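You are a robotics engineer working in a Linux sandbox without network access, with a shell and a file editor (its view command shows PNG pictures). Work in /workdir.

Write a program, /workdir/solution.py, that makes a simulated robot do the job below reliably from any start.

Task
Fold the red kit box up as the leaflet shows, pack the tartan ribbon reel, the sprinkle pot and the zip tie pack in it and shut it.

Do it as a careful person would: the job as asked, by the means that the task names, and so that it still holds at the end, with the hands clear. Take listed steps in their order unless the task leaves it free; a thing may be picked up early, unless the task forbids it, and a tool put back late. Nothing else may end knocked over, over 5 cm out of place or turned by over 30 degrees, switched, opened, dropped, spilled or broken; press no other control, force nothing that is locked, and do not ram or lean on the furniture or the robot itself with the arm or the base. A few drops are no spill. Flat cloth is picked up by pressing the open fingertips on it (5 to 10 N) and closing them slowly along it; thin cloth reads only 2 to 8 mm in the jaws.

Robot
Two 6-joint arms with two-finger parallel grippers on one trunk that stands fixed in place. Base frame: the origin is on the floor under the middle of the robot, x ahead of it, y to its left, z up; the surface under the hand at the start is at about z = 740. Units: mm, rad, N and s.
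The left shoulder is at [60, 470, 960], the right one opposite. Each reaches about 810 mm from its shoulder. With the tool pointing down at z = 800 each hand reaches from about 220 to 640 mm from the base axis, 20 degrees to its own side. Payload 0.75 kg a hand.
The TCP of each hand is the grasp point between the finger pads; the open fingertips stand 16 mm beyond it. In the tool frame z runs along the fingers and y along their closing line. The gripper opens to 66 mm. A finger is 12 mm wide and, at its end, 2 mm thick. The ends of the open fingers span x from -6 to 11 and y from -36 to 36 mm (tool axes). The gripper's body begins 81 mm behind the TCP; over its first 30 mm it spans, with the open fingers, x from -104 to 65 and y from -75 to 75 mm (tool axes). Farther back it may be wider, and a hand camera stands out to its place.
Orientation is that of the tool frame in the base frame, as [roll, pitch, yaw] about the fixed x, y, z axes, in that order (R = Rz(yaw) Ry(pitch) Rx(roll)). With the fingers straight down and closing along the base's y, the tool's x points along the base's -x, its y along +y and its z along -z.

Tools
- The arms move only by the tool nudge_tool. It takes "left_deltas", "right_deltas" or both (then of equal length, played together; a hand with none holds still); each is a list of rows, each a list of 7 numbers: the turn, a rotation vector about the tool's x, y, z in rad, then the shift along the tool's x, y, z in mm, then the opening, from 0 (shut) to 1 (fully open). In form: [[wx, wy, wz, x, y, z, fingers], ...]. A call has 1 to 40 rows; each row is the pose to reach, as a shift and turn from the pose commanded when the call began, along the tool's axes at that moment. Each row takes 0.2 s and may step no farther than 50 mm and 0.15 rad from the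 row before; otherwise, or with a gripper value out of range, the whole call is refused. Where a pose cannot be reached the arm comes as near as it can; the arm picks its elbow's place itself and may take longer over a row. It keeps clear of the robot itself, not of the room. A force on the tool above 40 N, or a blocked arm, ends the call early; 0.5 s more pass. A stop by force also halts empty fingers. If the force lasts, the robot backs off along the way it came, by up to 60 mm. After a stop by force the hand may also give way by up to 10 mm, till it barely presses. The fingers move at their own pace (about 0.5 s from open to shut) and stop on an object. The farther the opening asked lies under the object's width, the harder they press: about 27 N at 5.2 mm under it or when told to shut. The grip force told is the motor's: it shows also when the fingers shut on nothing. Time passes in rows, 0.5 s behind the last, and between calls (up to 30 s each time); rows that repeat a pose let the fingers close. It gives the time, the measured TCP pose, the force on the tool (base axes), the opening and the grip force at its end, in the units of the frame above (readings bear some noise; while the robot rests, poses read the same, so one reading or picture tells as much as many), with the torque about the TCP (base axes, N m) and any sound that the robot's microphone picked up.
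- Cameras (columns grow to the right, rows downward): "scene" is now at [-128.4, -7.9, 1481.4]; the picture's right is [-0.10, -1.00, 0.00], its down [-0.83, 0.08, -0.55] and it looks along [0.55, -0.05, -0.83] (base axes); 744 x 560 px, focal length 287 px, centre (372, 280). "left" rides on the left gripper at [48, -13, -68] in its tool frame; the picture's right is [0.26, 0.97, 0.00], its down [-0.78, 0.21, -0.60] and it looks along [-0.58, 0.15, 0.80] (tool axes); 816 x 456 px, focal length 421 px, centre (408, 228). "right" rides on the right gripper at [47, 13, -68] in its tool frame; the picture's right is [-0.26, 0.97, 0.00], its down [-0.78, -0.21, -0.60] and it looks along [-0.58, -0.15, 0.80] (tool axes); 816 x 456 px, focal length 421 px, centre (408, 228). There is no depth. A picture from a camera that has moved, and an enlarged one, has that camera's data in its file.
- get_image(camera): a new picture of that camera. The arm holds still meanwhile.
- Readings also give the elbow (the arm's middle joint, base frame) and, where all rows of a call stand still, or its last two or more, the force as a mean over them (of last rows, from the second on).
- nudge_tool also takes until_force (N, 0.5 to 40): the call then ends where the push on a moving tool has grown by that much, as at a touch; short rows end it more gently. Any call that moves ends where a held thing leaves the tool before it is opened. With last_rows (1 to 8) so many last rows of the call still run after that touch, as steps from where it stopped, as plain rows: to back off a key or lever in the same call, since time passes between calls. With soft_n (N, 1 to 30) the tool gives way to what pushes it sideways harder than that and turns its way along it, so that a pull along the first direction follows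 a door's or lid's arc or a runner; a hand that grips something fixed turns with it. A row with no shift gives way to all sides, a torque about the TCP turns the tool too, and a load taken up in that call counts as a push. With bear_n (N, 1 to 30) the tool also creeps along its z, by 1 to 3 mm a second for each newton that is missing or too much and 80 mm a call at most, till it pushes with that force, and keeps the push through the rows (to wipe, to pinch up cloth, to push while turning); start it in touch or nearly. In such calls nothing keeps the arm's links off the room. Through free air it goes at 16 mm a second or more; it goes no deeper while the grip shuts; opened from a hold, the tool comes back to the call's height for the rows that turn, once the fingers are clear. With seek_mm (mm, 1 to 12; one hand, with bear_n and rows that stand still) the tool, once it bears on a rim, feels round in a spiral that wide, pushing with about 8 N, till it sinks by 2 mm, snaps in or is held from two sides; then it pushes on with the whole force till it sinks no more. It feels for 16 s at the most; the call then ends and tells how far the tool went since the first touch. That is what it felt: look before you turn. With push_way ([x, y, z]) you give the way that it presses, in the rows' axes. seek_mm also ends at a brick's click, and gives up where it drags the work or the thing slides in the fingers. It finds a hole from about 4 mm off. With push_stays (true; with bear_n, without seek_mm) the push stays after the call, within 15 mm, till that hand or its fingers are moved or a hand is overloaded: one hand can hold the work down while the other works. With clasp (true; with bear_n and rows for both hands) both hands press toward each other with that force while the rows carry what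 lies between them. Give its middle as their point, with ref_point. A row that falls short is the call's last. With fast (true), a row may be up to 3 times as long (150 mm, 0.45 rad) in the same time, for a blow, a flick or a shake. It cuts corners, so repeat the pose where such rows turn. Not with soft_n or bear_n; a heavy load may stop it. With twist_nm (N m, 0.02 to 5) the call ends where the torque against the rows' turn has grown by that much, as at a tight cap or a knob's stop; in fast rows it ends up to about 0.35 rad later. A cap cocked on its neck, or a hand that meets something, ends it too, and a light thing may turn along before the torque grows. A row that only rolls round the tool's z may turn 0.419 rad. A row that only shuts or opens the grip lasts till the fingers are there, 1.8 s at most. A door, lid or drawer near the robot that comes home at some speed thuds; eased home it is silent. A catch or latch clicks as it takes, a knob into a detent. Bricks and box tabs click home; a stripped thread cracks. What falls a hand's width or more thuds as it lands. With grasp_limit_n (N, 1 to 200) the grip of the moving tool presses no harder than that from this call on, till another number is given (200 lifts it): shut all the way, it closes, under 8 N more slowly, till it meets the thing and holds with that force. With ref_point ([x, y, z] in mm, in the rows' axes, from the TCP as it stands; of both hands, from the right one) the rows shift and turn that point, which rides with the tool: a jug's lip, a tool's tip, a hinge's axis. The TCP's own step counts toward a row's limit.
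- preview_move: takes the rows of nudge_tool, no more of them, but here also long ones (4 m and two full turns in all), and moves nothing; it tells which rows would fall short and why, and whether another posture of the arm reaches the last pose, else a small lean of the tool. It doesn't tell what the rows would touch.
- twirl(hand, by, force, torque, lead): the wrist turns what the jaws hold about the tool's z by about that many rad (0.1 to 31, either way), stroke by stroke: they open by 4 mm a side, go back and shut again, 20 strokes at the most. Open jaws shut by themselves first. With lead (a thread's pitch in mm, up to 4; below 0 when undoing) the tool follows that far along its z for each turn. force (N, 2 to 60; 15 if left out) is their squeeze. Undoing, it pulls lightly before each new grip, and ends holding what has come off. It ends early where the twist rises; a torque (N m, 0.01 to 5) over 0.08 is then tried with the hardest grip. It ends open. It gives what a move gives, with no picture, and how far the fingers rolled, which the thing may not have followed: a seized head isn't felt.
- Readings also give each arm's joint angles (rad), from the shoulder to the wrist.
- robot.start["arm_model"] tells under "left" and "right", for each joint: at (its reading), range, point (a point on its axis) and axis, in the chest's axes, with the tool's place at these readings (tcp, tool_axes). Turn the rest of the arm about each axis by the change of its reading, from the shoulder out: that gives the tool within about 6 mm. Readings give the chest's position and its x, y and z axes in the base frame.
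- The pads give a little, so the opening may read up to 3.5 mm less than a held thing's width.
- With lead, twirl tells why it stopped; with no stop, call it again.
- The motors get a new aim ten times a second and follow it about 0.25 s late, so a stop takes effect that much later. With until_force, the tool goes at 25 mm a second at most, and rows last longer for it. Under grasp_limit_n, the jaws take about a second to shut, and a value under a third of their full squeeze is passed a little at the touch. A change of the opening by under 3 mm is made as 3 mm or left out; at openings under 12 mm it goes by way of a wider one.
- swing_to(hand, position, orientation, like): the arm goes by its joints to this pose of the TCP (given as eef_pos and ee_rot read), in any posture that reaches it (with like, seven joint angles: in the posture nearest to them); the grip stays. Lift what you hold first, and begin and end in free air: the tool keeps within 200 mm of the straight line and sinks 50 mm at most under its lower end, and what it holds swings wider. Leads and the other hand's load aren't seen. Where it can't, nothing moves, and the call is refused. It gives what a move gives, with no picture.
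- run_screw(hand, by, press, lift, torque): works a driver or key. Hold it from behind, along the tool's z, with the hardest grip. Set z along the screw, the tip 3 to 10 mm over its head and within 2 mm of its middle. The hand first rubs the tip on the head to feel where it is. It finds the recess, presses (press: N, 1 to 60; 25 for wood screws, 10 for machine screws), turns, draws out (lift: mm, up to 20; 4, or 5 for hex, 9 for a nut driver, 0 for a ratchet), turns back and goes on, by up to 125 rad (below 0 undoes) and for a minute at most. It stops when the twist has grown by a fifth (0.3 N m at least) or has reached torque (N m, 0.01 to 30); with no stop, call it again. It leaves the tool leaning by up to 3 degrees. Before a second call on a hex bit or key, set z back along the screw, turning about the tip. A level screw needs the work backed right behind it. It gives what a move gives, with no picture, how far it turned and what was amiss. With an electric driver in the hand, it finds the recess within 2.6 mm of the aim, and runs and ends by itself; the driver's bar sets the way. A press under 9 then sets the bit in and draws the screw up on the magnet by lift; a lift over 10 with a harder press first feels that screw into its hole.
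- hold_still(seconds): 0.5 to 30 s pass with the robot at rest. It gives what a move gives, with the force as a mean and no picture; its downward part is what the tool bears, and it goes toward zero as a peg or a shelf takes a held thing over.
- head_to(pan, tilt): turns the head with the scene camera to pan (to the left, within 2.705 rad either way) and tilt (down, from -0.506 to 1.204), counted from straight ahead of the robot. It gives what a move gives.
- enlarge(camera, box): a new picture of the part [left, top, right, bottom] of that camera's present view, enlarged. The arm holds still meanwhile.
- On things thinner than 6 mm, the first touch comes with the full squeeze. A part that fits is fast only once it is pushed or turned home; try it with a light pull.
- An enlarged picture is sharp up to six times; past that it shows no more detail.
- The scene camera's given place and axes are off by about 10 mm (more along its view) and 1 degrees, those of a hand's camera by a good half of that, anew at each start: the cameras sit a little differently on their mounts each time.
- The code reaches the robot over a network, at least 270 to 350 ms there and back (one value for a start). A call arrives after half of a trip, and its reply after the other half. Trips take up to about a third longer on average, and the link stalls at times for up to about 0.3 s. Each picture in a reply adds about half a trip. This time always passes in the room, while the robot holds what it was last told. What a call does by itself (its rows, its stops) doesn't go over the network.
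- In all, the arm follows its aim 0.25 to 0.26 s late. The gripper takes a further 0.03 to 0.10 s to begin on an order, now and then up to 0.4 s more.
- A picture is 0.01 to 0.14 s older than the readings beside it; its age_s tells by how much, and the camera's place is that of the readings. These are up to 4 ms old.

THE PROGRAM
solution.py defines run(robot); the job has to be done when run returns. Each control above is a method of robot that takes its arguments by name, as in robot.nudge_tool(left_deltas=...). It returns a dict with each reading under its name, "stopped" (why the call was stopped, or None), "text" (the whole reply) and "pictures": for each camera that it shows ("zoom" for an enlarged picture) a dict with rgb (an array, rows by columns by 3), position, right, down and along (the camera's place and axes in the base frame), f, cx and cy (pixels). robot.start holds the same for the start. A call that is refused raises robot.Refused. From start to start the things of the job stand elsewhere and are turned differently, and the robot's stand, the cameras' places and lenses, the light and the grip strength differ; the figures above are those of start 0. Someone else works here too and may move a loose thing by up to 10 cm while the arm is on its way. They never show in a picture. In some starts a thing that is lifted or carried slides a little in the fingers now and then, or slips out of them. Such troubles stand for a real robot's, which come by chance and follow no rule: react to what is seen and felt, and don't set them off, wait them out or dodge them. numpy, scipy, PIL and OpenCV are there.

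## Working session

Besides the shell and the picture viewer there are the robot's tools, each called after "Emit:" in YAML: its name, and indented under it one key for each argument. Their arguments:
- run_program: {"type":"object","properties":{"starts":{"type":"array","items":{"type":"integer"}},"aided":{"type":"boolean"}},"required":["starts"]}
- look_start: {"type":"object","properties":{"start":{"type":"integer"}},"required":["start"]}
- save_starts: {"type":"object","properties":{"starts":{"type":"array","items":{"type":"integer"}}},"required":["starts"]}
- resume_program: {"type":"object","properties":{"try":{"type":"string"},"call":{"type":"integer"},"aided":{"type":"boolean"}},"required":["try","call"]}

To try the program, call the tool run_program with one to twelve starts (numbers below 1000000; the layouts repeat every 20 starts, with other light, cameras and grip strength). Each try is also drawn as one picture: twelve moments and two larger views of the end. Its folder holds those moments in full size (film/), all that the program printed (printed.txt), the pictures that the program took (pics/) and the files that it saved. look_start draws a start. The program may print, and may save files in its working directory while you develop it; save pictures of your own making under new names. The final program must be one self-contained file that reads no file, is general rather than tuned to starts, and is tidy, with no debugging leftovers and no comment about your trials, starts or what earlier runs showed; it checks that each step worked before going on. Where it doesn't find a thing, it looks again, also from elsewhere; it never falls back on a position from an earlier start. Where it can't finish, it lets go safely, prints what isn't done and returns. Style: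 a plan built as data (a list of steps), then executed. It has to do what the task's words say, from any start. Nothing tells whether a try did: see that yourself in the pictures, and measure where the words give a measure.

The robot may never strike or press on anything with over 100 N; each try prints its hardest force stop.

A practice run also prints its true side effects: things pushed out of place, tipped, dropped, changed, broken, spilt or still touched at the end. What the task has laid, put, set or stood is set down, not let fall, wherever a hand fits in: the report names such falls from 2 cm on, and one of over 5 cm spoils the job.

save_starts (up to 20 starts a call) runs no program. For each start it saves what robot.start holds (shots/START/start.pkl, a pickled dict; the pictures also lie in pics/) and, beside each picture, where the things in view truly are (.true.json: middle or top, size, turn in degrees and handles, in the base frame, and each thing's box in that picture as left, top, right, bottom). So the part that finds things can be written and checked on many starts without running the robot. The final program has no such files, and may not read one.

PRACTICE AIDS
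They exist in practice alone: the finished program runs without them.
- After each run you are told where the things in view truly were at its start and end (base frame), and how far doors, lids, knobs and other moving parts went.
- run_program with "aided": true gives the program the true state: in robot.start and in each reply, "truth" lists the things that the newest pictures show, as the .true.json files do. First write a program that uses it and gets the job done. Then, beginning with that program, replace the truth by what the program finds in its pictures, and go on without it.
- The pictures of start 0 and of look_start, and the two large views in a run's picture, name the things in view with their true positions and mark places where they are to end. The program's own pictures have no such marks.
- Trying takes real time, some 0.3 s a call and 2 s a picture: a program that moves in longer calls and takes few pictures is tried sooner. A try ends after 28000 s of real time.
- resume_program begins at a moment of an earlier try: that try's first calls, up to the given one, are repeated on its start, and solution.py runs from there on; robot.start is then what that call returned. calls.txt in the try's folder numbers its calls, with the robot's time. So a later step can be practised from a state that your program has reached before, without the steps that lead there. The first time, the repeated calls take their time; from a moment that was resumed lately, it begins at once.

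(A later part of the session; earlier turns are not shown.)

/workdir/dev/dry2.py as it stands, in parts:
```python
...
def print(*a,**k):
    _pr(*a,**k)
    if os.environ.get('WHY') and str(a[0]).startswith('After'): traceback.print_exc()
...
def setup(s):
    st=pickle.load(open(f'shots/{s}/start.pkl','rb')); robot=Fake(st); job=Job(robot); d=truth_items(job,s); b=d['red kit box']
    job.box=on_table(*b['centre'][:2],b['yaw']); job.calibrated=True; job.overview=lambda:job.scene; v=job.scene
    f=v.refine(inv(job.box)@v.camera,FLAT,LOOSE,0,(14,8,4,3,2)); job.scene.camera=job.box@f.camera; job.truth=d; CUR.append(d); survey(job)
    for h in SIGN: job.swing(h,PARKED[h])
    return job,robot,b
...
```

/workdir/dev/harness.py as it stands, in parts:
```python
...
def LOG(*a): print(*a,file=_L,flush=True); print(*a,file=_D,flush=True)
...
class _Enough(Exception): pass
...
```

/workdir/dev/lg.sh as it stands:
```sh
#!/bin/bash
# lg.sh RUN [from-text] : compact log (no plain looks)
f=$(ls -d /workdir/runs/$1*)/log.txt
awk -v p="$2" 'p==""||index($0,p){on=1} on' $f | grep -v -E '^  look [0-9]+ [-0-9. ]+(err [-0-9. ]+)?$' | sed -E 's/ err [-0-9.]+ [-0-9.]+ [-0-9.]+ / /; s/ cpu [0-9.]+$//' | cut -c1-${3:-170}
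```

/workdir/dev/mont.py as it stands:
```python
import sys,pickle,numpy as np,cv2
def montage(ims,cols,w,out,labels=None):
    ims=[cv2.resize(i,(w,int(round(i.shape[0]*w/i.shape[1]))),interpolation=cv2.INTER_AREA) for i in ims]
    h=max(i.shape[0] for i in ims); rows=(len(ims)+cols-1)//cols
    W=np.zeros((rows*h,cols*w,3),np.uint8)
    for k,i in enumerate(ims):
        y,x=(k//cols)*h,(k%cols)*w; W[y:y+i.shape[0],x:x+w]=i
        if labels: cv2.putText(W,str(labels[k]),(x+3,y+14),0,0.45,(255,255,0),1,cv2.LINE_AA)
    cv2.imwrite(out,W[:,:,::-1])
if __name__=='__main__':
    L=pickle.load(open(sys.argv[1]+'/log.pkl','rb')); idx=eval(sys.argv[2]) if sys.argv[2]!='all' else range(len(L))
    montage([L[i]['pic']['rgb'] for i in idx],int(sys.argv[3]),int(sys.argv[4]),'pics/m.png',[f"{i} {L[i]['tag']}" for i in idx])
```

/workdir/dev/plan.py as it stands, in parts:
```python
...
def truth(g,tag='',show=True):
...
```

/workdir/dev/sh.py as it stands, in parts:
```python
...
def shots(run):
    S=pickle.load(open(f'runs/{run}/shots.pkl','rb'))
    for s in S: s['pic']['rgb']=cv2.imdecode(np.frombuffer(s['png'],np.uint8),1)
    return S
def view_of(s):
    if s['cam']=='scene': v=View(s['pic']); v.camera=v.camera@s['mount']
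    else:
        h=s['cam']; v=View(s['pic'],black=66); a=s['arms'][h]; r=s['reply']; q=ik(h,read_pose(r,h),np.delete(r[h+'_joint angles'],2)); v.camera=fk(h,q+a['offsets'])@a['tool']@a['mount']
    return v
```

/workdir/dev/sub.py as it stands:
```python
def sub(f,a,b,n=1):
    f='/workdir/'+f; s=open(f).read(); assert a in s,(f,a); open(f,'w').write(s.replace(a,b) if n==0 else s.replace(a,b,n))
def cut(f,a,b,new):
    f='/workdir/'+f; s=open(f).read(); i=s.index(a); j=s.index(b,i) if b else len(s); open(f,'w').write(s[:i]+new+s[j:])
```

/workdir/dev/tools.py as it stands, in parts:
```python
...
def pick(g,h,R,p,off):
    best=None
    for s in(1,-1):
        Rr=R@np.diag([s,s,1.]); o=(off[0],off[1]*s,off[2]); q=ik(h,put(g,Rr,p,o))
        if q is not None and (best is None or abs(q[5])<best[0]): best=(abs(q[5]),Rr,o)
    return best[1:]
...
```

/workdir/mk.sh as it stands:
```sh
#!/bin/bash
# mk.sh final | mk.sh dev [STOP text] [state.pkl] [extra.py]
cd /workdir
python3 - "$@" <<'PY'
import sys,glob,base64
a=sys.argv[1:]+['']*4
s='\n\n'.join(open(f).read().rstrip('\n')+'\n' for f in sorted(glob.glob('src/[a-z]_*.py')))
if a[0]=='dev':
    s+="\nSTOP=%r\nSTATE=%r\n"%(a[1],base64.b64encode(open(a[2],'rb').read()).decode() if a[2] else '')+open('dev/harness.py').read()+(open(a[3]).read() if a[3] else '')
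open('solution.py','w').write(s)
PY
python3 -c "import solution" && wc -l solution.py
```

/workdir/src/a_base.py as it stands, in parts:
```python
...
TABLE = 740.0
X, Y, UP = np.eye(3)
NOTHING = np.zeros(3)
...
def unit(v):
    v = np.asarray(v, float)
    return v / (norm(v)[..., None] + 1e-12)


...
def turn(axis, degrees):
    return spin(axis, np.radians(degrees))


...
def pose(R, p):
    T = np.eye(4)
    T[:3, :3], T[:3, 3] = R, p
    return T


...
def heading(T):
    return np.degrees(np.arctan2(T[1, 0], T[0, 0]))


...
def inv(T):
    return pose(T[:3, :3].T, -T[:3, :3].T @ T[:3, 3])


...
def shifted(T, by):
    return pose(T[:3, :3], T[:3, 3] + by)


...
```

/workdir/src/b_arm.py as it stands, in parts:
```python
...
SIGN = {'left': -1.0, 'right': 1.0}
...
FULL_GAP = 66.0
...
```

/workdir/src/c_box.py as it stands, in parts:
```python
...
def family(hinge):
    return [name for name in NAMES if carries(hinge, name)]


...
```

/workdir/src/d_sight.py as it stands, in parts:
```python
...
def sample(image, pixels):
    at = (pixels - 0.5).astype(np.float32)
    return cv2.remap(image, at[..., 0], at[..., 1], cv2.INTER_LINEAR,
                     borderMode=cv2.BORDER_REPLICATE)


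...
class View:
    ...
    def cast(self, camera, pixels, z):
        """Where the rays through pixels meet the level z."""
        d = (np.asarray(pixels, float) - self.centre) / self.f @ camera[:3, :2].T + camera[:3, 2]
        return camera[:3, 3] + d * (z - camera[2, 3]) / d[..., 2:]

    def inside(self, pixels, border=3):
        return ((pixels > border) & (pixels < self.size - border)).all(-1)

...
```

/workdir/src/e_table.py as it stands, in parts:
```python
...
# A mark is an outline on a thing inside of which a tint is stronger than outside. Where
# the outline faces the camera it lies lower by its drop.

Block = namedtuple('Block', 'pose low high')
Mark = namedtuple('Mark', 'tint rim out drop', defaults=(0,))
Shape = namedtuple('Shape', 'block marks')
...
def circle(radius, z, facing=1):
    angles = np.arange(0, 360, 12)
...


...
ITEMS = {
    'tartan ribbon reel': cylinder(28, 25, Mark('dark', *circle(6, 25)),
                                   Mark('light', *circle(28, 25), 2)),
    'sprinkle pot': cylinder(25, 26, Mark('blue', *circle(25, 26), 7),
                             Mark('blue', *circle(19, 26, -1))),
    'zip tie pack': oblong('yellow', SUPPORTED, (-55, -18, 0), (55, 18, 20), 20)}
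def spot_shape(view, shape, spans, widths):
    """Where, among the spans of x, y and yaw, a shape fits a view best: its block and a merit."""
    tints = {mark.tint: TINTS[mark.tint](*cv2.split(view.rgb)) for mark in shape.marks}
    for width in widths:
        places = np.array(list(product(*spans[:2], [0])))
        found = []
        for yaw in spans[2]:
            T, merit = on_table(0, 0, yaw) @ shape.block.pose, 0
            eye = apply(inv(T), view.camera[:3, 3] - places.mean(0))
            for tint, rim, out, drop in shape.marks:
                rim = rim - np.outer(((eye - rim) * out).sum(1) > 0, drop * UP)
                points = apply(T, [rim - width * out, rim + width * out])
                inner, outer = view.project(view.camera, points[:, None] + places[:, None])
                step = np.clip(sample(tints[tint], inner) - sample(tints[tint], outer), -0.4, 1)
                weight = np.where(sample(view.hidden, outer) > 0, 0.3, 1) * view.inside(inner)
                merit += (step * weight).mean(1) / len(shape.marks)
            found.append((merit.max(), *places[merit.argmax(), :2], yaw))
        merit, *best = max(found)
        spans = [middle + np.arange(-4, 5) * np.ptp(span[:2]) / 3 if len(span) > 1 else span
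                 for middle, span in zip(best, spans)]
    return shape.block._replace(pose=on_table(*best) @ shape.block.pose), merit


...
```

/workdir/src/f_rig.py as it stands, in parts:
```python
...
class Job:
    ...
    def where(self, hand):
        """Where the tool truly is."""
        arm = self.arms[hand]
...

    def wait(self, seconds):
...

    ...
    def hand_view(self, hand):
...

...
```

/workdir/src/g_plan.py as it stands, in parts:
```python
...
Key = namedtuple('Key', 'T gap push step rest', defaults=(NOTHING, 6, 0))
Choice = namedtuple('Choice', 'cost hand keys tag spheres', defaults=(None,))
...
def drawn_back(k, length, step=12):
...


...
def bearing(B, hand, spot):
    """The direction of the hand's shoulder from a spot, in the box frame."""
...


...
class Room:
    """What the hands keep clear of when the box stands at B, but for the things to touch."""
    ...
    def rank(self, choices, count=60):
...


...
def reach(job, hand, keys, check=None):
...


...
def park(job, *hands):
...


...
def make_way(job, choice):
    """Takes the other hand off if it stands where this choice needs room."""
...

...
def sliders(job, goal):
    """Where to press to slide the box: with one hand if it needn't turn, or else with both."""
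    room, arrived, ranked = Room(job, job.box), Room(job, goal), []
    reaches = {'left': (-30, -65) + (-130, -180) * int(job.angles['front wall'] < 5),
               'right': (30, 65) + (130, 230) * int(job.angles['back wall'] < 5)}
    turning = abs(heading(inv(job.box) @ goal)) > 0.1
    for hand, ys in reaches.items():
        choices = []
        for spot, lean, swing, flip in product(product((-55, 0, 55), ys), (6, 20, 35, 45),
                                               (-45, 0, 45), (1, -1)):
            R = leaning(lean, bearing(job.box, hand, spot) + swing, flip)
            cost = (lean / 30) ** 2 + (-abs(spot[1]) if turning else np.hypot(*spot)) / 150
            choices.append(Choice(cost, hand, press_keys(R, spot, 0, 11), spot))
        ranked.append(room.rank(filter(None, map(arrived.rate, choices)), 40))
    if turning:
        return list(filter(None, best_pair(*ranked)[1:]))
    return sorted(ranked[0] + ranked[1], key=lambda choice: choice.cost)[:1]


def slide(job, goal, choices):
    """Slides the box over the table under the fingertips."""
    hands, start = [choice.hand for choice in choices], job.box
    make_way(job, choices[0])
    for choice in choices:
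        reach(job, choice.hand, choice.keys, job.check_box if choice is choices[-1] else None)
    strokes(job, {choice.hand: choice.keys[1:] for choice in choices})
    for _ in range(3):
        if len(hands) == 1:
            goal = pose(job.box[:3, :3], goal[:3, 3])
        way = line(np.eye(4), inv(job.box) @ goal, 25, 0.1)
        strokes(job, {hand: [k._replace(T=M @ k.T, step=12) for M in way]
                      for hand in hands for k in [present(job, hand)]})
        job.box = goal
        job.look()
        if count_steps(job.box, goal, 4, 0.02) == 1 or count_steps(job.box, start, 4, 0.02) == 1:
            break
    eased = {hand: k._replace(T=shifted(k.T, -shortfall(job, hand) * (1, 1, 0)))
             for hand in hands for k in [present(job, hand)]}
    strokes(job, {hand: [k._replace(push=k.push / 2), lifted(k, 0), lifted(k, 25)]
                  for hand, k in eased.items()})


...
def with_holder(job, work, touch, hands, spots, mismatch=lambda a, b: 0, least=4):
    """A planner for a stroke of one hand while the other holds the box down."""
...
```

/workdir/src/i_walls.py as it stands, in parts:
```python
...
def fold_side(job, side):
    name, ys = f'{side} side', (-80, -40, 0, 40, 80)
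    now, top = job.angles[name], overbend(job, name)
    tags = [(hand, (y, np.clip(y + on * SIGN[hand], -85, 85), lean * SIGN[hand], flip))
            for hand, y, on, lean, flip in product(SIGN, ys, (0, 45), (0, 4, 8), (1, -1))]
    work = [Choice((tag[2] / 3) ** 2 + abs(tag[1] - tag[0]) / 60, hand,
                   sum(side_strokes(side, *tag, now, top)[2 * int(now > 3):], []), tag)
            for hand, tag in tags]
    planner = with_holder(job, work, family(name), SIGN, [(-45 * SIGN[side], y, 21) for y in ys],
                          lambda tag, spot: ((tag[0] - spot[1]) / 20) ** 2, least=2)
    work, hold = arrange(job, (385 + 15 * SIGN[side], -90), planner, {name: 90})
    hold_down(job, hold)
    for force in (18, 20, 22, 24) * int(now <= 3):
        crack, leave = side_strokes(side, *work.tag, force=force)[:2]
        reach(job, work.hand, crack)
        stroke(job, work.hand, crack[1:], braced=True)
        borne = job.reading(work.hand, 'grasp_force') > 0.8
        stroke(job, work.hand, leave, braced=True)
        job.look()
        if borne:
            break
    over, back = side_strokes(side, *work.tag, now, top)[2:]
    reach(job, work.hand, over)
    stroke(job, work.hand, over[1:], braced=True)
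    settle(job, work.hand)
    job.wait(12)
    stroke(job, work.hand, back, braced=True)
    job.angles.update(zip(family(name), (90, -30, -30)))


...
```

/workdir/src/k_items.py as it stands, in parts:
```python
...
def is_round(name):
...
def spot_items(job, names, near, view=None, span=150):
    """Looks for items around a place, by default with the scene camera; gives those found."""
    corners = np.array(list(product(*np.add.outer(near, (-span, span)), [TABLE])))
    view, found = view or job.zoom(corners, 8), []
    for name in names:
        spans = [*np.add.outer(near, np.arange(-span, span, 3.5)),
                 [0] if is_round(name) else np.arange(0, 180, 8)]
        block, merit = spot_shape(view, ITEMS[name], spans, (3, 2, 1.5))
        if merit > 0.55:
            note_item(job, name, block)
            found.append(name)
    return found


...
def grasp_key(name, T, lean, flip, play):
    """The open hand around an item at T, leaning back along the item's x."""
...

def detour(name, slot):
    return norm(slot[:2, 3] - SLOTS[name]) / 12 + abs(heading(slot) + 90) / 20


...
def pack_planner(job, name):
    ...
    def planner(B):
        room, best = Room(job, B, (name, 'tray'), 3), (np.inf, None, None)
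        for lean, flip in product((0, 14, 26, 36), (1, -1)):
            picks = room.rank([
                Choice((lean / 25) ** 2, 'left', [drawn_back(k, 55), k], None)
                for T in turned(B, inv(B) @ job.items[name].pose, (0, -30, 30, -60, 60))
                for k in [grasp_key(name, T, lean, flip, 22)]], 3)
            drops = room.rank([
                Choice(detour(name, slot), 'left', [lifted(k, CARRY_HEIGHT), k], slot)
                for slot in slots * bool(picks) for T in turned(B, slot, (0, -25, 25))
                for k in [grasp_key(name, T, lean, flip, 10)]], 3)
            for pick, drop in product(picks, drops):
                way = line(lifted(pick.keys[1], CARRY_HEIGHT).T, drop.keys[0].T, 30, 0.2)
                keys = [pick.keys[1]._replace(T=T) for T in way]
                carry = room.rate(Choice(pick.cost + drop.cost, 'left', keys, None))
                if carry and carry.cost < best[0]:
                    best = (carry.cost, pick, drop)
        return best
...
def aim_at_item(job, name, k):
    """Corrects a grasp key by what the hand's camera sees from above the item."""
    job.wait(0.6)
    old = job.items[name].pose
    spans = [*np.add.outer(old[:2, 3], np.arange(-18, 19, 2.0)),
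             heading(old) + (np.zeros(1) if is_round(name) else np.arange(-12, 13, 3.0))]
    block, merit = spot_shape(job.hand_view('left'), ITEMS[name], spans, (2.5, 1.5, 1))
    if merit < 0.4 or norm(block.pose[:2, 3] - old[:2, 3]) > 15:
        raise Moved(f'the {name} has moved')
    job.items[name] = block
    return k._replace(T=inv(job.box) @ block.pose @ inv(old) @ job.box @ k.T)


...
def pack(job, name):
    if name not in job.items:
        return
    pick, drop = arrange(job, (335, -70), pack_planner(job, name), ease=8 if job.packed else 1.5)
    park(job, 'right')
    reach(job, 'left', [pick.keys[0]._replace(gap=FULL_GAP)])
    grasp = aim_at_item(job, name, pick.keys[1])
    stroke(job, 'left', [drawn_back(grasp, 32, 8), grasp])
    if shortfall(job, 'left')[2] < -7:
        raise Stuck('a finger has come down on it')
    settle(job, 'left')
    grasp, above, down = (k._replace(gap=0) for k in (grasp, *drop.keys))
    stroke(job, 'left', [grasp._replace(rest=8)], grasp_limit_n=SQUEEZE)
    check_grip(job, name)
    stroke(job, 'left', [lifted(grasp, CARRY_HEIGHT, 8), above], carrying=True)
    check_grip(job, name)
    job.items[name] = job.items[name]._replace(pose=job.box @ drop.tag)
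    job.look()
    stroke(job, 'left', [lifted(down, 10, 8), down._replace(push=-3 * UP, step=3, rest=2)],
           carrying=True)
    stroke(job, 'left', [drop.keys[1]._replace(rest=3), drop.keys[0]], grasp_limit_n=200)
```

```bash
cd /workdir && python3 - <<'E'
exec(open('dev/sub.py').read())
sub('src/g_plan.py',"""product(product((-55, 0, 55), ys), (6, 20, 35, 45),
                                               (-45, 0, 45), (1, -1)):""","""product(product((-55, 0, 55), ys), (8, 20, 28, 36, 44),
                                               (-45, -20, 0, 30), (1, -1)):""")
sub('src/g_plan.py',"""    make_way(job, choices[0])
    for choice in choices:""","""    make_way(job, choices[0])
    park(job, *(hand for hand in SIGN if hand not in hands))
    for choice in choices:""")
sub('src/i_walls.py',"""    planner = with_holder(job, work, family(name), SIGN, [(-45 * SIGN[side], y, 21) for y in ys],
""","""    spots = list(product((-45 * SIGN[side], -10 * SIGN[side]), (-120, *ys), [21]))
    planner = with_holder(job, work, family(name), SIGN, spots,
""")
E
cat dev/sh.py; cat dev/ld.py | head -30
cat > /tmp/v.py <<'E'
exec(open('/workdir/dev/sh.py').read())
S=shots('069_start5'); ims=[]
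for s in S:
    if s['n'] in (59,320,326): ims.append(cv2.resize(cv2.imdecode(np.frombuffer(s['png'],np.uint8),1),(744,500)))
S=shots('069_start14'); ims+=[cv2.resize(cv2.imdecode(np.frombuffer(s['png'],np.uint8),1),(744,500)) for s in S if s['n']==60]
cv2.imwrite('/tmp/a.png',np.vstack([np.hstack(ims[:2]),np.hstack(ims[2:4])])[...,::-1])
E
python3 /tmp/v.py
```

```text
exec(open('/workdir/dev/ld.py').read())
def shots(run):
    S=pickle.load(open(f'runs/{run}/shots.pkl','rb'))
    for s in S: s['pic']['rgb']=cv2.imdecode(np.frombuffer(s['png'],np.uint8),1)
    return S
def view_of(s):
    if s['cam']=='scene': v=View(s['pic']); v.camera=v.camera@s['mount']
    else:
        h=s['cam']; v=View(s['pic'],black=66); a=s['arms'][h]; r=s['reply']; q=ik(h,read_pose(r,h),np.delete(r[h+'_joint angles'],2)); v.camera=fk(h,q+a['offsets'])@a['tool']@a['mount']
    return v
import os,glob,pickle,time,sys,json
os.chdir('/workdir')
for _f in sorted(glob.glob('src/[a-y]_*.py')): exec(compile(open(_f).read(),_f,'exec'))
np.set_printoptions(suppress=True,linewidth=200,precision=2)
sys.path.insert(0,'dev')
from mont import montage
def tname(n): return n[12:].replace('lid flap','flap').replace('lid wing','wing')
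def ab(n): return ''.join(w[0] for w in n.split())
def truth_state(truth,A,B):
    A=dict(A); T={tname(t['name']):t for t in truth if t['name'].startswith('red kit box')}
    for n,t in T.items():
        if 'now' in t: A[n]=t['now']
    ns=[n for n in T if n in FLAT and 'wing' not in n and 'ear' not in n]
    P=np.array([apply(place(n,A),PANELS[n].hinge) for n in ns]+[[0,0,1.5]]*('' in T)); Q=np.array([T[n]['pivot'] for n in ns]+([T['']['centre']] if '' in T else []))
    if len(P)>1: B=on_table(*least_squares(lambda x:(apply(on_table(*x),P)-Q)[:,:2].ravel(),[*B[:2,3],heading(B)]).x)
    return A,B,[n for n in T if n in FLAT]
def draw(v,camera,A,reach=3):
    im=np.uint8(v.rgb).copy(); im[v.hidden>0,2]+=60; e=v.edges(camera,A); _,good,shown=v.profiles(e,reach)
    for p,g,s in zip(e.pixel,good.any(1),shown): cv2.circle(im,(int(p[0]),int(p[1])),1,(0,255,0) if g else (255,255,0) if s else (0,128,255),-1)
    return im
```

View /tmp/a.png

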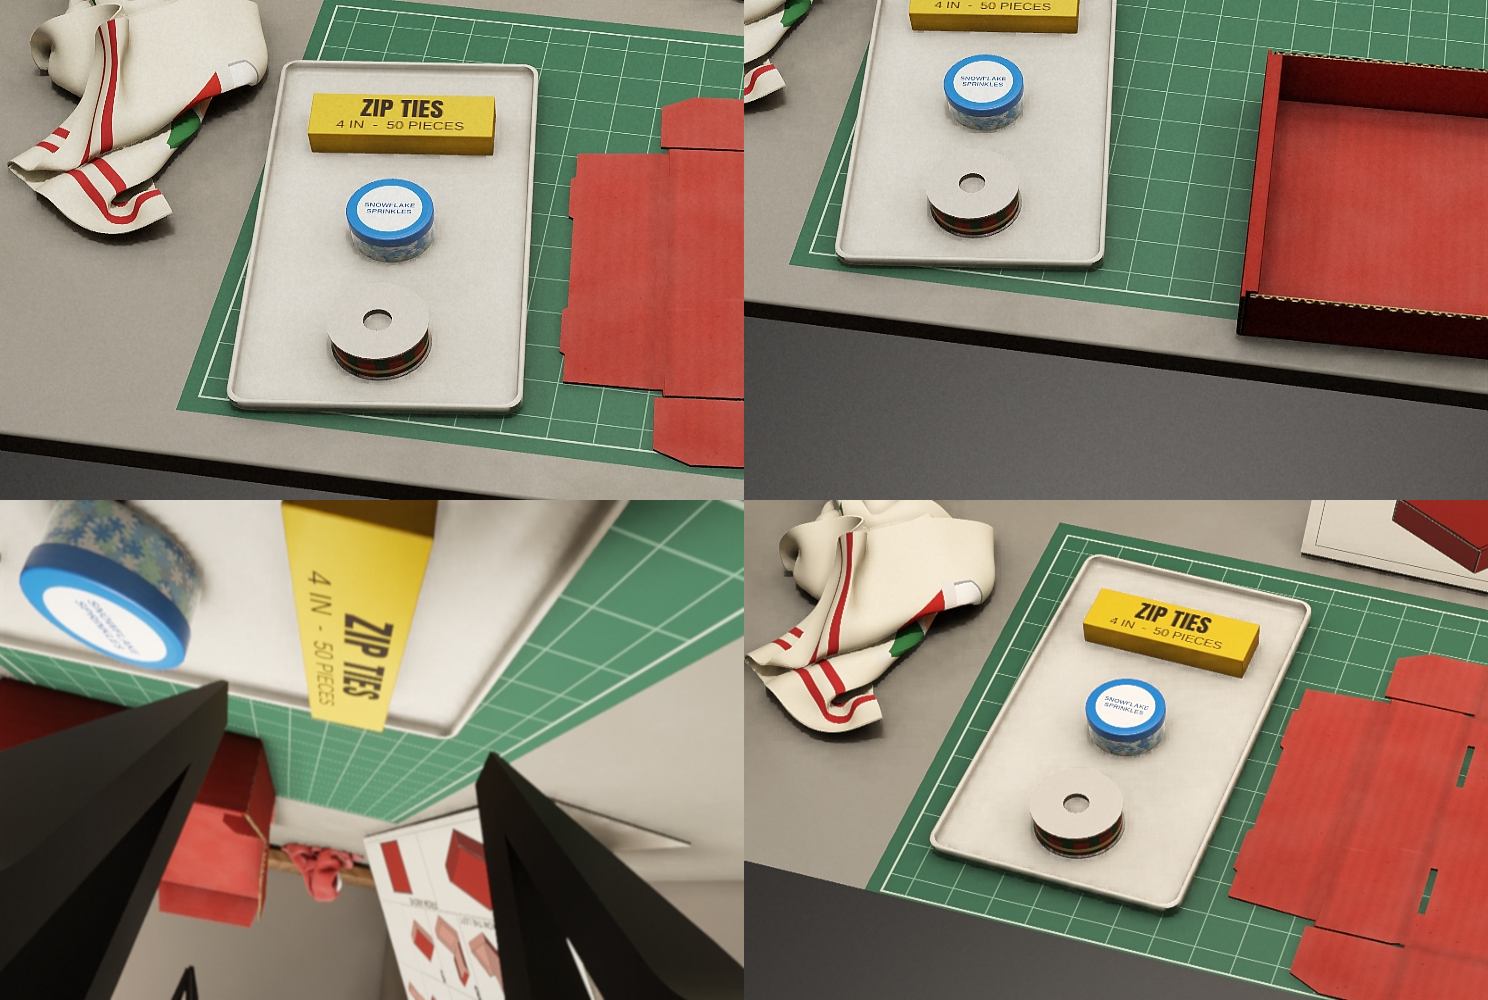

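```bash
cd /workdir && python3 - <<'E'
exec(open('dev/sub.py').read())
sub('src/e_table.py',"""# the outline faces the camera it lies lower by its drop.
""","""# the outline faces the camera it lies lower by its drop; where not, it counts by its back.
""")
sub('src/e_table.py',"Mark = namedtuple('Mark', 'tint rim out drop', defaults=(0,))","Mark = namedtuple('Mark', 'tint rim out drop back', defaults=(0, 1))")
sub('src/e_table.py',"""Mark('dark', *circle(6, 25)),
                                   Mark('light', *circle(28, 25), 2)),""","""Mark('light', *circle(28, 25), 1, 0.05),
                                   Mark('dark', *circle(28, 1), 0, 0.001)),""")
sub('src/e_table.py',"""            for tint, rim, out, drop in shape.marks:
                rim = rim - np.outer(((eye - rim) * out).sum(1) > 0, drop * UP)
""","""            for tint, rim, out, drop, back in shape.marks:
                facing = (unit(eye - rim) * out).sum(1) > 0.1
                rim, weight = rim - np.outer(facing, drop * UP), np.where(facing, 1, back)
""")
sub('src/e_table.py',"""                weight = np.where(sample(view.hidden, outer) > 0, 0.3, 1) * view.inside(inner)
                merit += (step * weight).mean(1) / len(shape.marks)
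""","""                merit += step * view.inside(inner) @ weight / weight.sum() / len(shape.marks)
""")
E
cat > /tmp/t3.py <<'E'
exec(open('/workdir/dev/sh.py').read())
def test(v,truth,near,span=150):
    o=''
    for name in ITEMS:
        t=[t for t in truth if t['name']==name]
        spans=[*np.add.outer(near,np.arange(-span,span,3.5)),[0] if is_round(name) else np.arange(0,180,8)]
        b,m=spot_shape(v,ITEMS[name],spans,(3,2,1.5))
        o+=' | %.2f '%m+('%5.1f %5.1f'%tuple(b.pose[:2,3]-t[0]['centre'][:2]) if t else '   absent  ')
    return o
for run,ns in (('069_start5',(6,59,318,319,320,321,322,323)),('069_start14',(6,60)),('069_start19',(6,59)),('069_start0',(6,117))):
    for s in shots(run):
        if s['n'] in ns:
            v=view_of(s); near=v.cast(v.camera,v.size/2,TABLE)[:2]
            print(run,s['n'],near.round(),test(v,s['truth'],near))
E
python3 /tmp/t3.py
cat > /tmp/t4.py <<'E'
exec(open('/workdir/dev/dry2.py').read().split("if __name__")[0])
_sp=spot_shape; M=[]
def spot_shape(*a): b,m=_sp(*a); M.append(m); return b,m
for s in range(20):
    M.clear(); job,robot,b=setup(s); o=''
    for n,t in (('leaflet','leaflet'),('tray','trims tray')):
        o+=' %s %s'%(n,(job.things[n].pose[:2,3]-job.truth[t]['centre'][:2]).round() if n in job.things and t in job.truth else n in job.things)
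    print(s,np.round(M,2),o)
E
python3 /tmp/t4.py
```

```text
069_start5 6 [402. 216.]  | 0.97   1.9  12.8 | 1.00   1.9  13.9 | 1.00   0.9  16.1
069_start5 59 [405. 200.]  | 0.97   5.1  -3.1 | 1.00   5.1  -4.7 | 1.00   4.1  -7.2
069_start5 318 [339. -83.]  | 0.67 -43.4 -402.2 | 0.01  -9.2 -165.1 | 0.36 -75.9 -206.4
069_start5 319 [313. 338.]  | 0.53 -33.7  38.2 | 1.00   4.8  -4.7 | 0.41 -36.6  22.4
069_start5 320 [310.  90.]  | 0.97   5.4  -2.9 | 1.00   5.0  -5.0 | 0.32 -76.1 -206.5
069_start5 321 [ 313. -172.]  | 0.61 -43.3 -404.9 | 0.01  43.8 -366.5 | 0.31 -193.2 -349.1
069_start5 322 [ 315. -435.]  | 0.40 -84.5 -633.4 | 0.00 -229.5 -699.2 | 0.22 -226.7 -564.8
069_start5 323 [563. 339.]  | 0.60 194.7 138.2 | 1.00   4.6  -5.0 | 1.00   4.4  -7.8
069_start14 6 [362. 238.]  | 0.97 -15.0  11.6 | 1.00 -16.0  11.5 | 1.00 -15.8  13.4
069_start14 60 [378. 227.]  | 0.97   0.6   0.4 | 1.00  -0.4  -0.9 | 1.00  -0.7  -0.6
069_start19 6 [426.  76.]  | 0.98 -12.6  -3.1 | 1.00 -14.3  -4.8 | 1.00 -13.2  -5.7
069_start19 59 [436.  75.]  | 0.98  -2.3  -3.5 | 1.00  -4.1  -4.0 | 1.00  -2.9  -4.1
069_start0 6 [499. 275.]  | 0.94   0.3   5.8 | 1.00  -1.8   3.9 | 1.00  -0.8   3.6
069_start0 117 [491. 271.]  | 0.94  -6.9  -0.2 | 1.00  -9.4  -1.7 | 1.00  -8.0  -1.7
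0 [0.83 0.86]  leaflet True tray [ 1. -4.]
1 [0.69 1.  ]  leaflet True tray [ 2. -1.]
2 [0.86 0.9 ]  leaflet True tray [-3.  0.]
3 [0.79 1.  ]  leaflet True tray [-3. -2.]
4 [0.61 0.93]  leaflet [-93. -19.] tray [-1. -4.]
5 [0.72 1.  ]  leaflet True tray [ 2. -3.]
6 [0.72 0.93]  leaflet True tray [ 2. -0.]
7 [0.84 1.  ]  leaflet True tray [ 1. -3.]
8 [0.71 0.87]  leaflet True tray [-0. -1.]
9 [0.87 1.  ]  leaflet True tray [-0. -3.]
10 [0.93 1.  ]  leaflet True tray [ 3. -4.]
11 [0.89 0.84]  leaflet True tray [-2. -4.]
12 [0.81 0.86]  leaflet True tray [ 5. -4.]
13 [0.85 1.  ]  leaflet True tray [ 2. -3.]
14 [0.8 1. ]  leaflet True tray [ 0. -3.]
15 [0.79 0.95]  leaflet True tray [ 1. -1.]
16 [0.8  0.89]  leaflet True tray [ 0. -2.]
17 [0.68 0.81]  leaflet True tray [-2.  3.]
18 [0.76 1.  ]  leaflet True tray [ 2. -5.]
19 [0.91 0.96]  leaflet [-89.  -1.] tray [-3. -4.]
```

```bash
cd /workdir && python3 - <<'E'
exec(open('dev/sub.py').read())
sub('src/k_items.py',"if merit > 0.55:","if merit > 0.8:")
E
cat > dev/x_view.py <<'E'
def EXTRA(job):
    job.items={}
    park(job,*SIGN); spot_items(job,ITEMS,job.things['tray'].pose[:2,3])
    for name in ITEMS:
        for lean,flip in ((0,1),(0,-1),(26,1),(26,-1)):
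            T=inv(job.box)@job.items[name].pose
            b=bearing(job.box,'left',T[:2,3])
            Ts=[pose(turn(UP,b+s),T[:3,3]) for s in (0,30,-30)] if is_round(name) else [T,T@pose(turn(UP,180),NOTHING)]
            ch=Room(job,job.box,(name,'tray'),3).rank([Choice(0,'left',[drawn_back(grasp_key(name,t,lean,flip,22),55)],None) for t in Ts],1)
            if not ch: continue
            k=ch[0].keys[0]._replace(gap=66)
            for dx in (0,30):
                try: reach(job,'left',[k._replace(T=shifted(k.T,dx*k.T[:3,0]))])
                except Stuck: continue
                job.wait(.6); LOG('view',name[:6],lean,flip,dx,'camera up' if k.T[2,0]>0 else '')
                old=job.items[name].pose
                spans = [*np.add.outer(old[:2, 3], np.arange(-18, 19, 2.0)), heading(old) + (np.zeros(1) if is_round(name) else np.arange(-12, 13, 3.0))]
                spot_shape(job.hand_view('left'), ITEMS[name], spans, (2.5, 1.5, 1))
    raise _Enough()
E
./mk.sh dev "" runs/069_start5/state_313.pkl dev/x_view.py
```

```text
2249 solution.py
```

Emit:
resume_program:
  try: "069_start5"
  call: 313
  aided: true

```text
start 5: the program ran to its end; ended at 1091 s after 77 calls; force stops 0; side effects: none; picture: runs/071_start5/film.png
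truly, at the start (base frame, mm): red kit box middle [429.0, -118.0, 741.0], turned -174.0 degrees; tartan ribbon reel middle [328.0, 184.0, 756.0], turned -83.0 degrees; red kit box inside top [429.0, -119.0, 743.0], turned -174.0 degrees; sprinkle pot middle [412.0, 195.0, 757.0], turned -83.0 degrees; zip tie pack middle [497.0, 206.0, 754.0], turned -83.0 degrees; trims tray middle [417.0, 196.0, 746.0], turned -83.0 degrees; red kit box inner wall middle [409.0, 66.0, 741.0], turned to 0.0 degrees (shut 90.0, open 0.0); red kit box right side middle [307.0, -131.0, 741.0], turned to 0.0 degrees (shut 90.0, open 0.0); red kit box right front ear middle [294.0, -4.0, 741.0], turned to -0.0 degrees (shut 90.0, open 0.0); red kit box wall top middle [412.0, 37.0, 741.0], turned to -0.0 degrees (shut 90.0, open 0.0); towel middle [530.0, 384.0, 761.0], its own corners [[664.0, 398.0, 742.0], [591.0, 445.0, 741.0], [395.0, 319.0, 763.0], [520.0, 398.0, 783.0]], 21% lying open; red kit box front wall middle [415.0, 9.0, 741.0], turned to -0.0 degrees (shut 90.0, open 0.0); red kit box right back ear middle [321.0, -257.0, 741.0], turned to 0.0 degrees (shut 90.0, open 0.0); red kit box left front ear middle [536.0, 22.0, 741.0], turned to -0.0 degrees (shut 90.0, open 0.0); red kit box back wall middle [442.0, -244.0, 741.0], turned to -0.0 degrees (shut 90.0, open 0.0); red kit box left side middle [550.0, -105.0, 741.0], turned to 0.0 degrees (shut 90.0, open 0.0)
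truly, at the end (base frame, mm): red kit box middle [354.0, -84.0, 741.0], turned -178.0 degrees; tartan ribbon reel middle [328.0, 184.0, 756.0], turned -83.0 degrees; red kit box inside top [354.0, -86.0, 743.0], turned -178.0 degrees; sprinkle pot middle [412.0, 195.0, 757.0], turned -83.0 degrees; zip tie pack middle [497.0, 206.0, 754.0], turned -83.0 degrees; trims tray middle [417.0, 196.0, 746.0], turned -83.0 degrees; towel middle [530.0, 384.0, 761.0], its own corners [[664.0, 398.0, 742.0], [591.0, 445.0, 741.0], [395.0, 319.0, 763.0], [520.0, 398.0, 783.0]], 21% lying open; red kit box lid flap middle [365.0, -406.0, 877.0], turned to 50.4 degrees (shut 90.0, open 0.0); red kit box front wall middle [350.0, 17.0, 767.0], turned to 89.5 degrees (shut 90.0, open 0.0); red kit box wall top middle [351.0, 14.0, 793.0], turned to 84.6 degrees (shut 90.0, open 0.0); red kit box inner wall middle [351.0, 10.0, 768.0], turned to 94.6 degrees (shut 90.0, open 0.0); red kit box right lid wing middle [270.0, -313.0, 831.0], turned to 89.6 degrees (shut 90.0, open 0.0); red kit box lid middle [362.0, -316.0, 811.0], turned to -1.4 degrees (shut 90.0, open 0.0); red kit box right front ear middle [284.0, 12.0, 767.0], turned to 89.6 degrees (shut 90.0, open 0.0); red kit box left lid wing middle [454.0, -306.0, 831.0], turned to 89.6 degrees (shut 90.0, open 0.0); red kit box left side middle [451.0, -81.0, 767.0], turned to 89.8 degrees (shut 90.0, open 0.0)
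truly, parts that move: red kit box inner wall turns from 90 (shut) to 0 (open) degrees: 0 at the start, -1.5 to 109.2 on the way, 94.6 at the end; red kit box right side turns from 90 (shut) to 0 (open) degrees: 0 at the start, 0 to 160.5 on the way, 90.2 at the end; red kit box right front ear turns from 90 (shut) to 0 (open) degrees: -0 at the start, -77.2 to 149.3 on the way, 89.6 at the end; red kit box wall top turns from 90 (shut) to 0 (open) degrees: -0 at the start, -0.1 to 84.6 on the way, 84.6 at the end; red kit box front wall turns from 90 (shut) to 0 (open) degrees: -0 at the start, -0 to 90.5 on the way, 89.5 at the end; red kit box right back ear turns from 90 (shut) to 0 (open) degrees: 0 at the start, -77.1 to 93.5 on the way, 86.8 at the end; red kit box left front ear turns from 90 (shut) to 0 (open) degrees: -0 at the start, -77.8 to 103.2 on the way, 89.6 at the end; red kit box back wall turns from 90 (shut) to 0 (open) degrees: -0 at the start, -0.4 to 35.6 on the way, 29.1 at the end
```

```bash
cd /workdir && grep -E 'view|spot' runs/071_start5/log.txt | tail -n +4 | paste - - | awk '{print $2,$3,$4,$5,($6=="camera"?"up":""),"|",$(NF-8),$(NF-6),$(NF-5),$(NF-3)}' | paste - - ; cat > /tmp/v.py <<'E'
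exec(open('/workdir/dev/sh.py').read())
S=[s for s in shots('071_start5') if s['cam']=='left'][:8]
ims=[cv2.resize(s['pic']['rgb'],(408,228)) for s in S]
cv2.imwrite('/tmp/a.png',np.vstack([np.hstack(ims[:4]),np.hstack(ims[4:8])])[...,::-1])
E
python3 /tmp/v.py
```

```text
tartan 0 1 0  | merit err 3.7 yaw	tartan 0 1 30  | merit err 3.7 yaw
tartan 0 -1 0  | merit err 4.8 yaw	tartan 0 -1 30  | merit err 5.0 yaw
tartan 26 1 0 up | merit err -7.7 yaw	tartan 26 1 30 up | merit err 4.8 yaw
tartan 26 -1 0  | merit err 7.0 yaw	tartan 26 -1 30  | merit err 7.2 yaw
sprink 0 1 0  | merit err 5.7 yaw	sprink 0 1 30  | merit err 5.9 yaw
sprink 0 -1 0  | merit err 5.0 yaw	sprink 0 -1 30  | merit err 5.0 yaw
sprink 26 1 0 up | merit err 5.7 yaw	sprink 26 1 30 up | merit err 5.7 yaw
sprink 26 -1 0  | merit err 5.4 yaw	sprink 26 -1 30  | merit err 5.7 yaw
zip ti 0 1  | merit err 5.3 yaw	zip ti 0 1  | merit err 5.1 yaw
zip ti 0 -1  | merit err 4.2 yaw	zip ti 0 -1  | merit err 4.4 yaw
zip ti 26 1  | merit err 5.3 yaw	zip ti 26 1  | merit err 4.9 yaw
zip ti 26 -1  | merit err 4.7 yaw	zip ti 26 -1  | merit err 5.3 yaw
```

View /tmp/a.png

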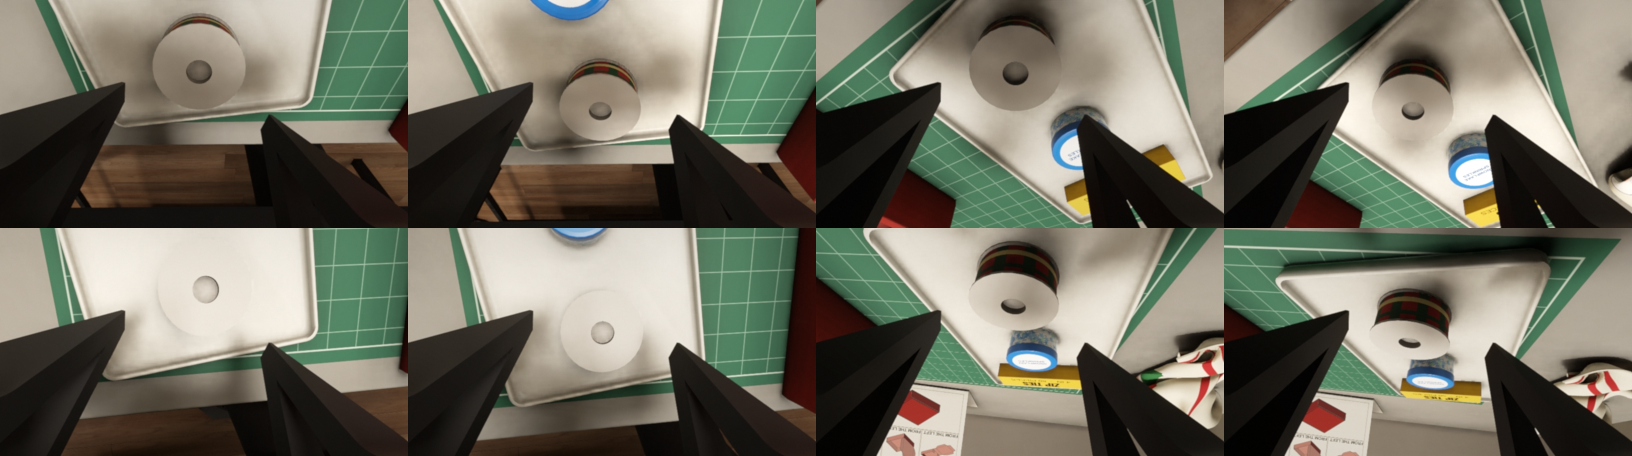

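```bash
cd /workdir && grep -E 'spot' runs/071_start5/log.txt | sed -E 's/  spot [0-9]+ (...).* merit ([0-9.]+) err ([-0-9.]+) ([-0-9.]+) yaw (-?[0-9]+).*/\1 \2 (\3,\4) \5/' | paste - - - - 
```

```text
tar 0.97 (5.2,-2.6) 0	spr 1.00 (5.2,-4.6) 0	zip 1.00 (4.2,-7.1) -1	tar 0.90 (3.7,-3.4) 0
tar 0.77 (3.7,-2.8) 0	tar 0.84 (4.8,-2.8) 0	tar 0.86 (5.0,-2.6) 0	tar 0.14 (-7.7,7.9) 0
tar 0.28 (4.8,-3.9) 0	tar 0.88 (7.0,-3.0) 0	tar 0.85 (7.2,-2.8) 0	spr 1.00 (5.7,-4.2) 0
spr 1.00 (5.9,-4.4) 0	spr 0.94 (5.0,-3.9) 0	spr 0.98 (5.0,-3.9) 0	spr 0.79 (5.7,-4.6) 0
spr 0.82 (5.7,-4.6) 0	spr 0.98 (5.4,-4.6) 0	spr 0.99 (5.7,-4.6) 0	zip 0.68 (5.3,-8.6) 0
zip 0.81 (5.1,-5.5) -0	zip 0.68 (4.2,-4.4) 0	zip 0.92 (4.4,-5.1) -1	zip 0.68 (5.3,-7.5) 0
zip 1.00 (4.9,-5.9) -0	zip 0.72 (4.7,-3.5) 0	zip 0.99 (5.3,-5.9) -0	
```

```bash
cd /workdir && python3 - <<'E'
exec(open('dev/sub.py').read())
sub('src/k_items.py',"for lean, flip in product((0, 14, 26, 36), (1, -1)):","for lean, flip in ((0, 1), (0, -1), (14, -1), (26, -1), (36, -1)):")
sub('src/k_items.py',"""'left', [drawn_back(k, 55), k], None)""","""'left', [viewing(k), k], None)""")
sub('src/k_items.py',"""def detour(""","""def viewing(k):
    \"\"\"The key from which the hand's camera sees the item of a grasp key from the side.\"\"\"
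    return Key(shifted(k.T, k.T[:3, :3] @ (25, 0, -65)), FULL_GAP)


def detour(""")
sub('src/k_items.py',"reach(job, 'left', [pick.keys[0]._replace(gap=FULL_GAP)])","reach(job, 'left', pick.keys)")
sub('src/k_items.py',"[drawn_back(grasp, 32, 8), grasp]","[drawn_back(grasp, 50, 8), drawn_back(grasp, 30, 8), grasp]")
sub('src/k_items.py',"merit < 0.4 or","merit < 0.55 or")
E
python3 /tmp/t.py 2>&1 | tail -4
cat > dev/x_items.py <<'E'
def EXTRA(job):
    job.items={}
    park(job,*SIGN); spot_items(job,ITEMS,job.things['tray'].pose[:2,3])
E
./mk.sh dev "" runs/069_start5/state_313.pkl dev/x_items.py
```

```text
19  | clear 19 5.9(-32,16 l36 b-64) 4.1(-28,-48 l26 b-86) 7.2(41,0 l26 b-90)
19  | clear 7 3.7(-32,24 l36 b-64) 2.4(-28,-40 l26 b-87) 6.2(41,0 l26 b-90)
8  | clear 15 5.1(-32,16 l36 b-65) 3.6(-28,-48 l26 b-87) 6.2(41,0 l26 b-90)
12  | clear 13 3.4(-32,24 l36 b-63) 2.4(-28,-40 l26 b-86) 6.2(41,0 l26 b-90)
2238 solution.py
```

Emit:
resume_program:
  try: "069_start5"
  call: 313
  aided: true

```text
start 5: the program ran to its end; ended at 1107 s after 59 calls; force stops 0; side effects: none; picture: runs/072_start5/film.png
truly, at the start (base frame, mm): red kit box middle [429.0, -118.0, 741.0], turned -174.0 degrees; tartan ribbon reel middle [328.0, 184.0, 756.0], turned -83.0 degrees; red kit box inside top [429.0, -119.0, 743.0], turned -174.0 degrees; sprinkle pot middle [412.0, 195.0, 757.0], turned -83.0 degrees; zip tie pack middle [497.0, 206.0, 754.0], turned -83.0 degrees; trims tray middle [417.0, 196.0, 746.0], turned -83.0 degrees; red kit box inner wall middle [409.0, 66.0, 741.0], turned to 0.0 degrees (shut 90.0, open 0.0); red kit box right side middle [307.0, -131.0, 741.0], turned to 0.0 degrees (shut 90.0, open 0.0); red kit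 box right front ear middle [294.0, -4.0, 741.0], turned to -0.0 degrees (shut 90.0, open 0.0); red kit box wall top middle [412.0, 37.0, 741.0], turned to -0.0 degrees (shut 90.0, open 0.0); towel middle [530.0, 384.0, 761.0], its own corners [[664.0, 398.0, 742.0], [591.0, 445.0, 741.0], [395.0, 319.0, 763.0], [520.0, 398.0, 783.0]], 21% lying open; red kit box front wall middle [415.0, 9.0, 741.0], turned to -0.0 degrees (shut 90.0, open 0.0); red kit box right back ear middle [321.0, -257.0, 741.0], turned to 0.0 degrees (shut 90.0, open 0.0); red kit box left front ear middle [536.0, 22.0, 741.0], turned to -0.0 degrees (shut 90.0, open 0.0); red kit box back wall middle [442.0, -244.0, 741.0], turned to -0.0 degrees (shut 90.0, open 0.0); red kit box left side middle [550.0, -105.0, 741.0], turned to 0.0 degrees (shut 90.0, open 0.0)
truly, at the end (base frame, mm): red kit box middle [355.0, -82.0, 741.0], turned -178.0 degrees; zip tie pack middle [311.0, -81.0, 753.0], turned -88.0 degrees; towel middle [530.0, 384.0, 761.0], its own corners [[664.0, 398.0, 742.0], [591.0, 445.0, 741.0], [395.0, 319.0, 763.0], [520.0, 398.0, 783.0]], 21% lying open; red t-shirt middle [575.0, -753.0, 772.0], its own corners (two of the hem, then the upper outer ends) [[570.0, -674.0, 741.0], [578.0, -746.0, 741.0], [476.0, -802.0, 741.0], [652.0, -698.0, 741.0]], the middle of its top edge [552.0, -837.0, 745.0], 21% lying open; trims tray middle [417.0, 195.0, 746.0], turned -83.0 degrees; red kit box back wall middle [358.0, -185.0, 767.0], turned to 87.6 degrees (shut 90.0, open 0.0)
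truly, parts that move: red kit box inner wall turns from 90 (shut) to 0 (open) degrees: 0 at the start, 0 to 94.9 on the way, 94.9 at the end; red kit box right side turns from 90 (shut) to 0 (open) degrees: 0 at the start, 0 to 90.2 on the way, 90.2 at the end; red kit box right front ear turns from 90 (shut) to 0 (open) degrees: -0 at the start, -0 to 90 on the way, 89.6 at the end; red kit box wall top turns from 90 (shut) to 0 (open) degrees: -0 at the start, -0 to 84.7 on the way, 84.7 at the end; red kit box front wall turns from 90 (shut) to 0 (open) degrees: -0 at the start, -0 to 90.5 on the way, 89.5 at the end; red kit box right back ear turns from 90 (shut) to 0 (open) degrees: 0 at the start, 0 to 90.1 on the way, 89.5 at the end; red kit box left front ear turns from 90 (shut) to 0 (open) degrees: -0 at the start, -0 to -0 on the way, -0 at the end; red kit box back wall turns from 90 (shut) to 0 (open) degrees: -0 at the start, -0 to 90.5 on the way, 87.6 at the end
```

```bash
cd /workdir && dev/lg.sh 072_start5; sed -n '/SHUT THE/,$p' runs/072_start5/detail.txt | cut -c1-170
```

```text
  spot 317 tartan 333 181 0.0 merit 0.97 err 5.2 -2.6 yaw 0 tilt 0
  spot 317 sprink 417 190 0.0 merit 1.00 err 5.2 -4.6 yaw 0 tilt 0
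  spot 317 zip ti 501 199 96.0 merit 1.00 err 4.2 -7.4 yaw -1 tilt 0
PACK THE TARTAN RIBBON REEL try 0 call 317 t 938
  plan 317 l 1.1 None l 2.7 (-32,16)
  spot 320 tartan 335 182 0.0 merit 0.79 err 6.6 -1.9 yaw 0 tilt 0
  spot 329 tartan 387 -101 0.0 merit 0.95 err 2.0 -3.6 yaw 0 tilt 0
PACK THE SPRINKLE POT try 0 call 329 t 974
  plan 329 l 0.3 None l 1.8 (-28,-48)
  spot 332 sprink 417 191 0.0 merit 0.99 err 5.0 -4.4 yaw 0 tilt 0
  spot 341 sprink 381 -39 0.0 merit 0.98 err 1.6 -3.5 yaw 0 tilt 0
PACK THE ZIP TIE PACK try 0 call 341 t 1007
  plan 341 l 1.1 None l 3.8 (41,0)
  spot 344 zip ti 502 201 97.0 merit 1.00 err 4.7 -5.4 yaw 0 tilt 0
  spot 353 zip ti 314 -86 90.7 merit 0.93 err 1.6 -2.3 yaw -1 tilt 0
SHUT THE LID try 0 call 353 t 1042
  plan 353 r 1.4 None l 0.3 -90
  look 362 355 -88 181.2 l=67/67 lbe?85/90
  look 372 356 -87 181.2 bw=89/88 l=95/94
END 372 t 1106
SHUT THE LID try 0 call 353 t 1042
  plan 353 r 1.4 None l 0.3 -90 cpu 0.0
354 nudg t1049 | l16 at 1 -95 75 short -1 0 2 push 0 0 0 F 6 -9 3 gap 40 grip 0.1
  look 355 356 -89 180.8 err 1.7 -3.5 -1.1 
356 nudg t1050 | l1 at 1 -94 74 short -1 -0 2 push 0 0 0 F 4 -6 3 gap 40 grip 0.1
357 nudg t1053 | l7 at 1 -94 58 short -1 -0 -0 push 0 0 -15 F -1 1 19 gap 40 grip 0.1
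  look 358 356 -89 180.8 err 1.9 -3.5 -1.1 
359 nudg t1058 | l0 at 1 -94 58 short -1 -0 0 push 0 0 -15 F -1 2 19 gap 40 grip 0.6 | r19 at -1 312 79 short 1 0 2 push 0 0 0 F -3 1 4 gap 0 grip 25.9
360 nudg t1067 | l0 at 1 -94 58 short -1 -0 -0 push 0 0 -15 F -1 0 20 gap 40 grip 0.3 | r40 at 1 80 157 short -1 -34 -82 push -0 -1 -3 F -2 1 4 gap 0 grip 25.8
361 nudg t1073 | l0 at 1 -95 58 short -1 -0 0 push 0 0 -15 F -1 1 19 gap 40 grip 0.2 | r24 at 0 47 77 short -0 -1 -2 push -0 -1 -3 F 11 13 13 gap 0 grip 25.8
  look 362 355 -88 181.2 err 0.7 -3.1 -0.7 l=67/67 lbe?85/90
363 nudg t1077 | l13 at 2 -128 76 short -2 4 1 push 0 0 0 F 7 -9 1 gap 40 grip 0.1 | r0 at -0 46 74 short -0 1 2 push -0 -1 -3 F 5 4 5 gap 0 grip 25.6
364 nudg t1080 | l13 at 2 -90 57 short -2 2 1 push 0 6 0 F 8 -18 3 gap 40 grip 0.0 | r13 at 0 47 74 short -0 -1 2 push -0 -2 -8 F 6 9 14 gap 0 grip 26.2
365 nudg t1083 | l0 at 4 -88 54 short -4 -0 4 push 0 6 0 F 6 -12 -0 gap 40 grip 0.5 | r9 at -2 42 65 short 2 0 -4 push -0 -1 -12 F 10 11 22 gap 0 grip 26.0
366 nudg t1088 | l20 at 5 -78 50 short -5 4 7 push 0 0 -20 F -0 2 21 gap 40 grip 0.7 | r0 at 2 44 54 short -2 -1 7 push -0 -1 -12 F 1 2 7 gap 0 grip 26.3
367 nudg t1090 | l0 at 5 -78 50 short -5 4 7 push 0 0 -20 F 2 -2 19 gap 40 grip 0.9 | r5 at 1 41 86 short -1 1 0 push 0 0 0 F 2 1 -7 gap 0 grip 25.8
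368 nudg t1092 | l7 at 3 -74 82 short -3 0 -0 push 0 0 0 F 1 -1 -7 gap 40 grip 0.1
369 nudg t1097 | r17 at 38 472 244 short -1 -1 1 push 0 0 0 F -0 -1 -6 gap 0 grip 25.8
370 nudg t1102 | l22 at 14 -569 245 short 1 1 -0 push 0 0 0 F -11 -1 2 gap 40 grip 0.0
371 hold t1106
  look 372 356 -87 181.2 err 1.4 -5.1 -0.5 bw=89/88 l=95/94
END 372 t 1106 cpu 7
```

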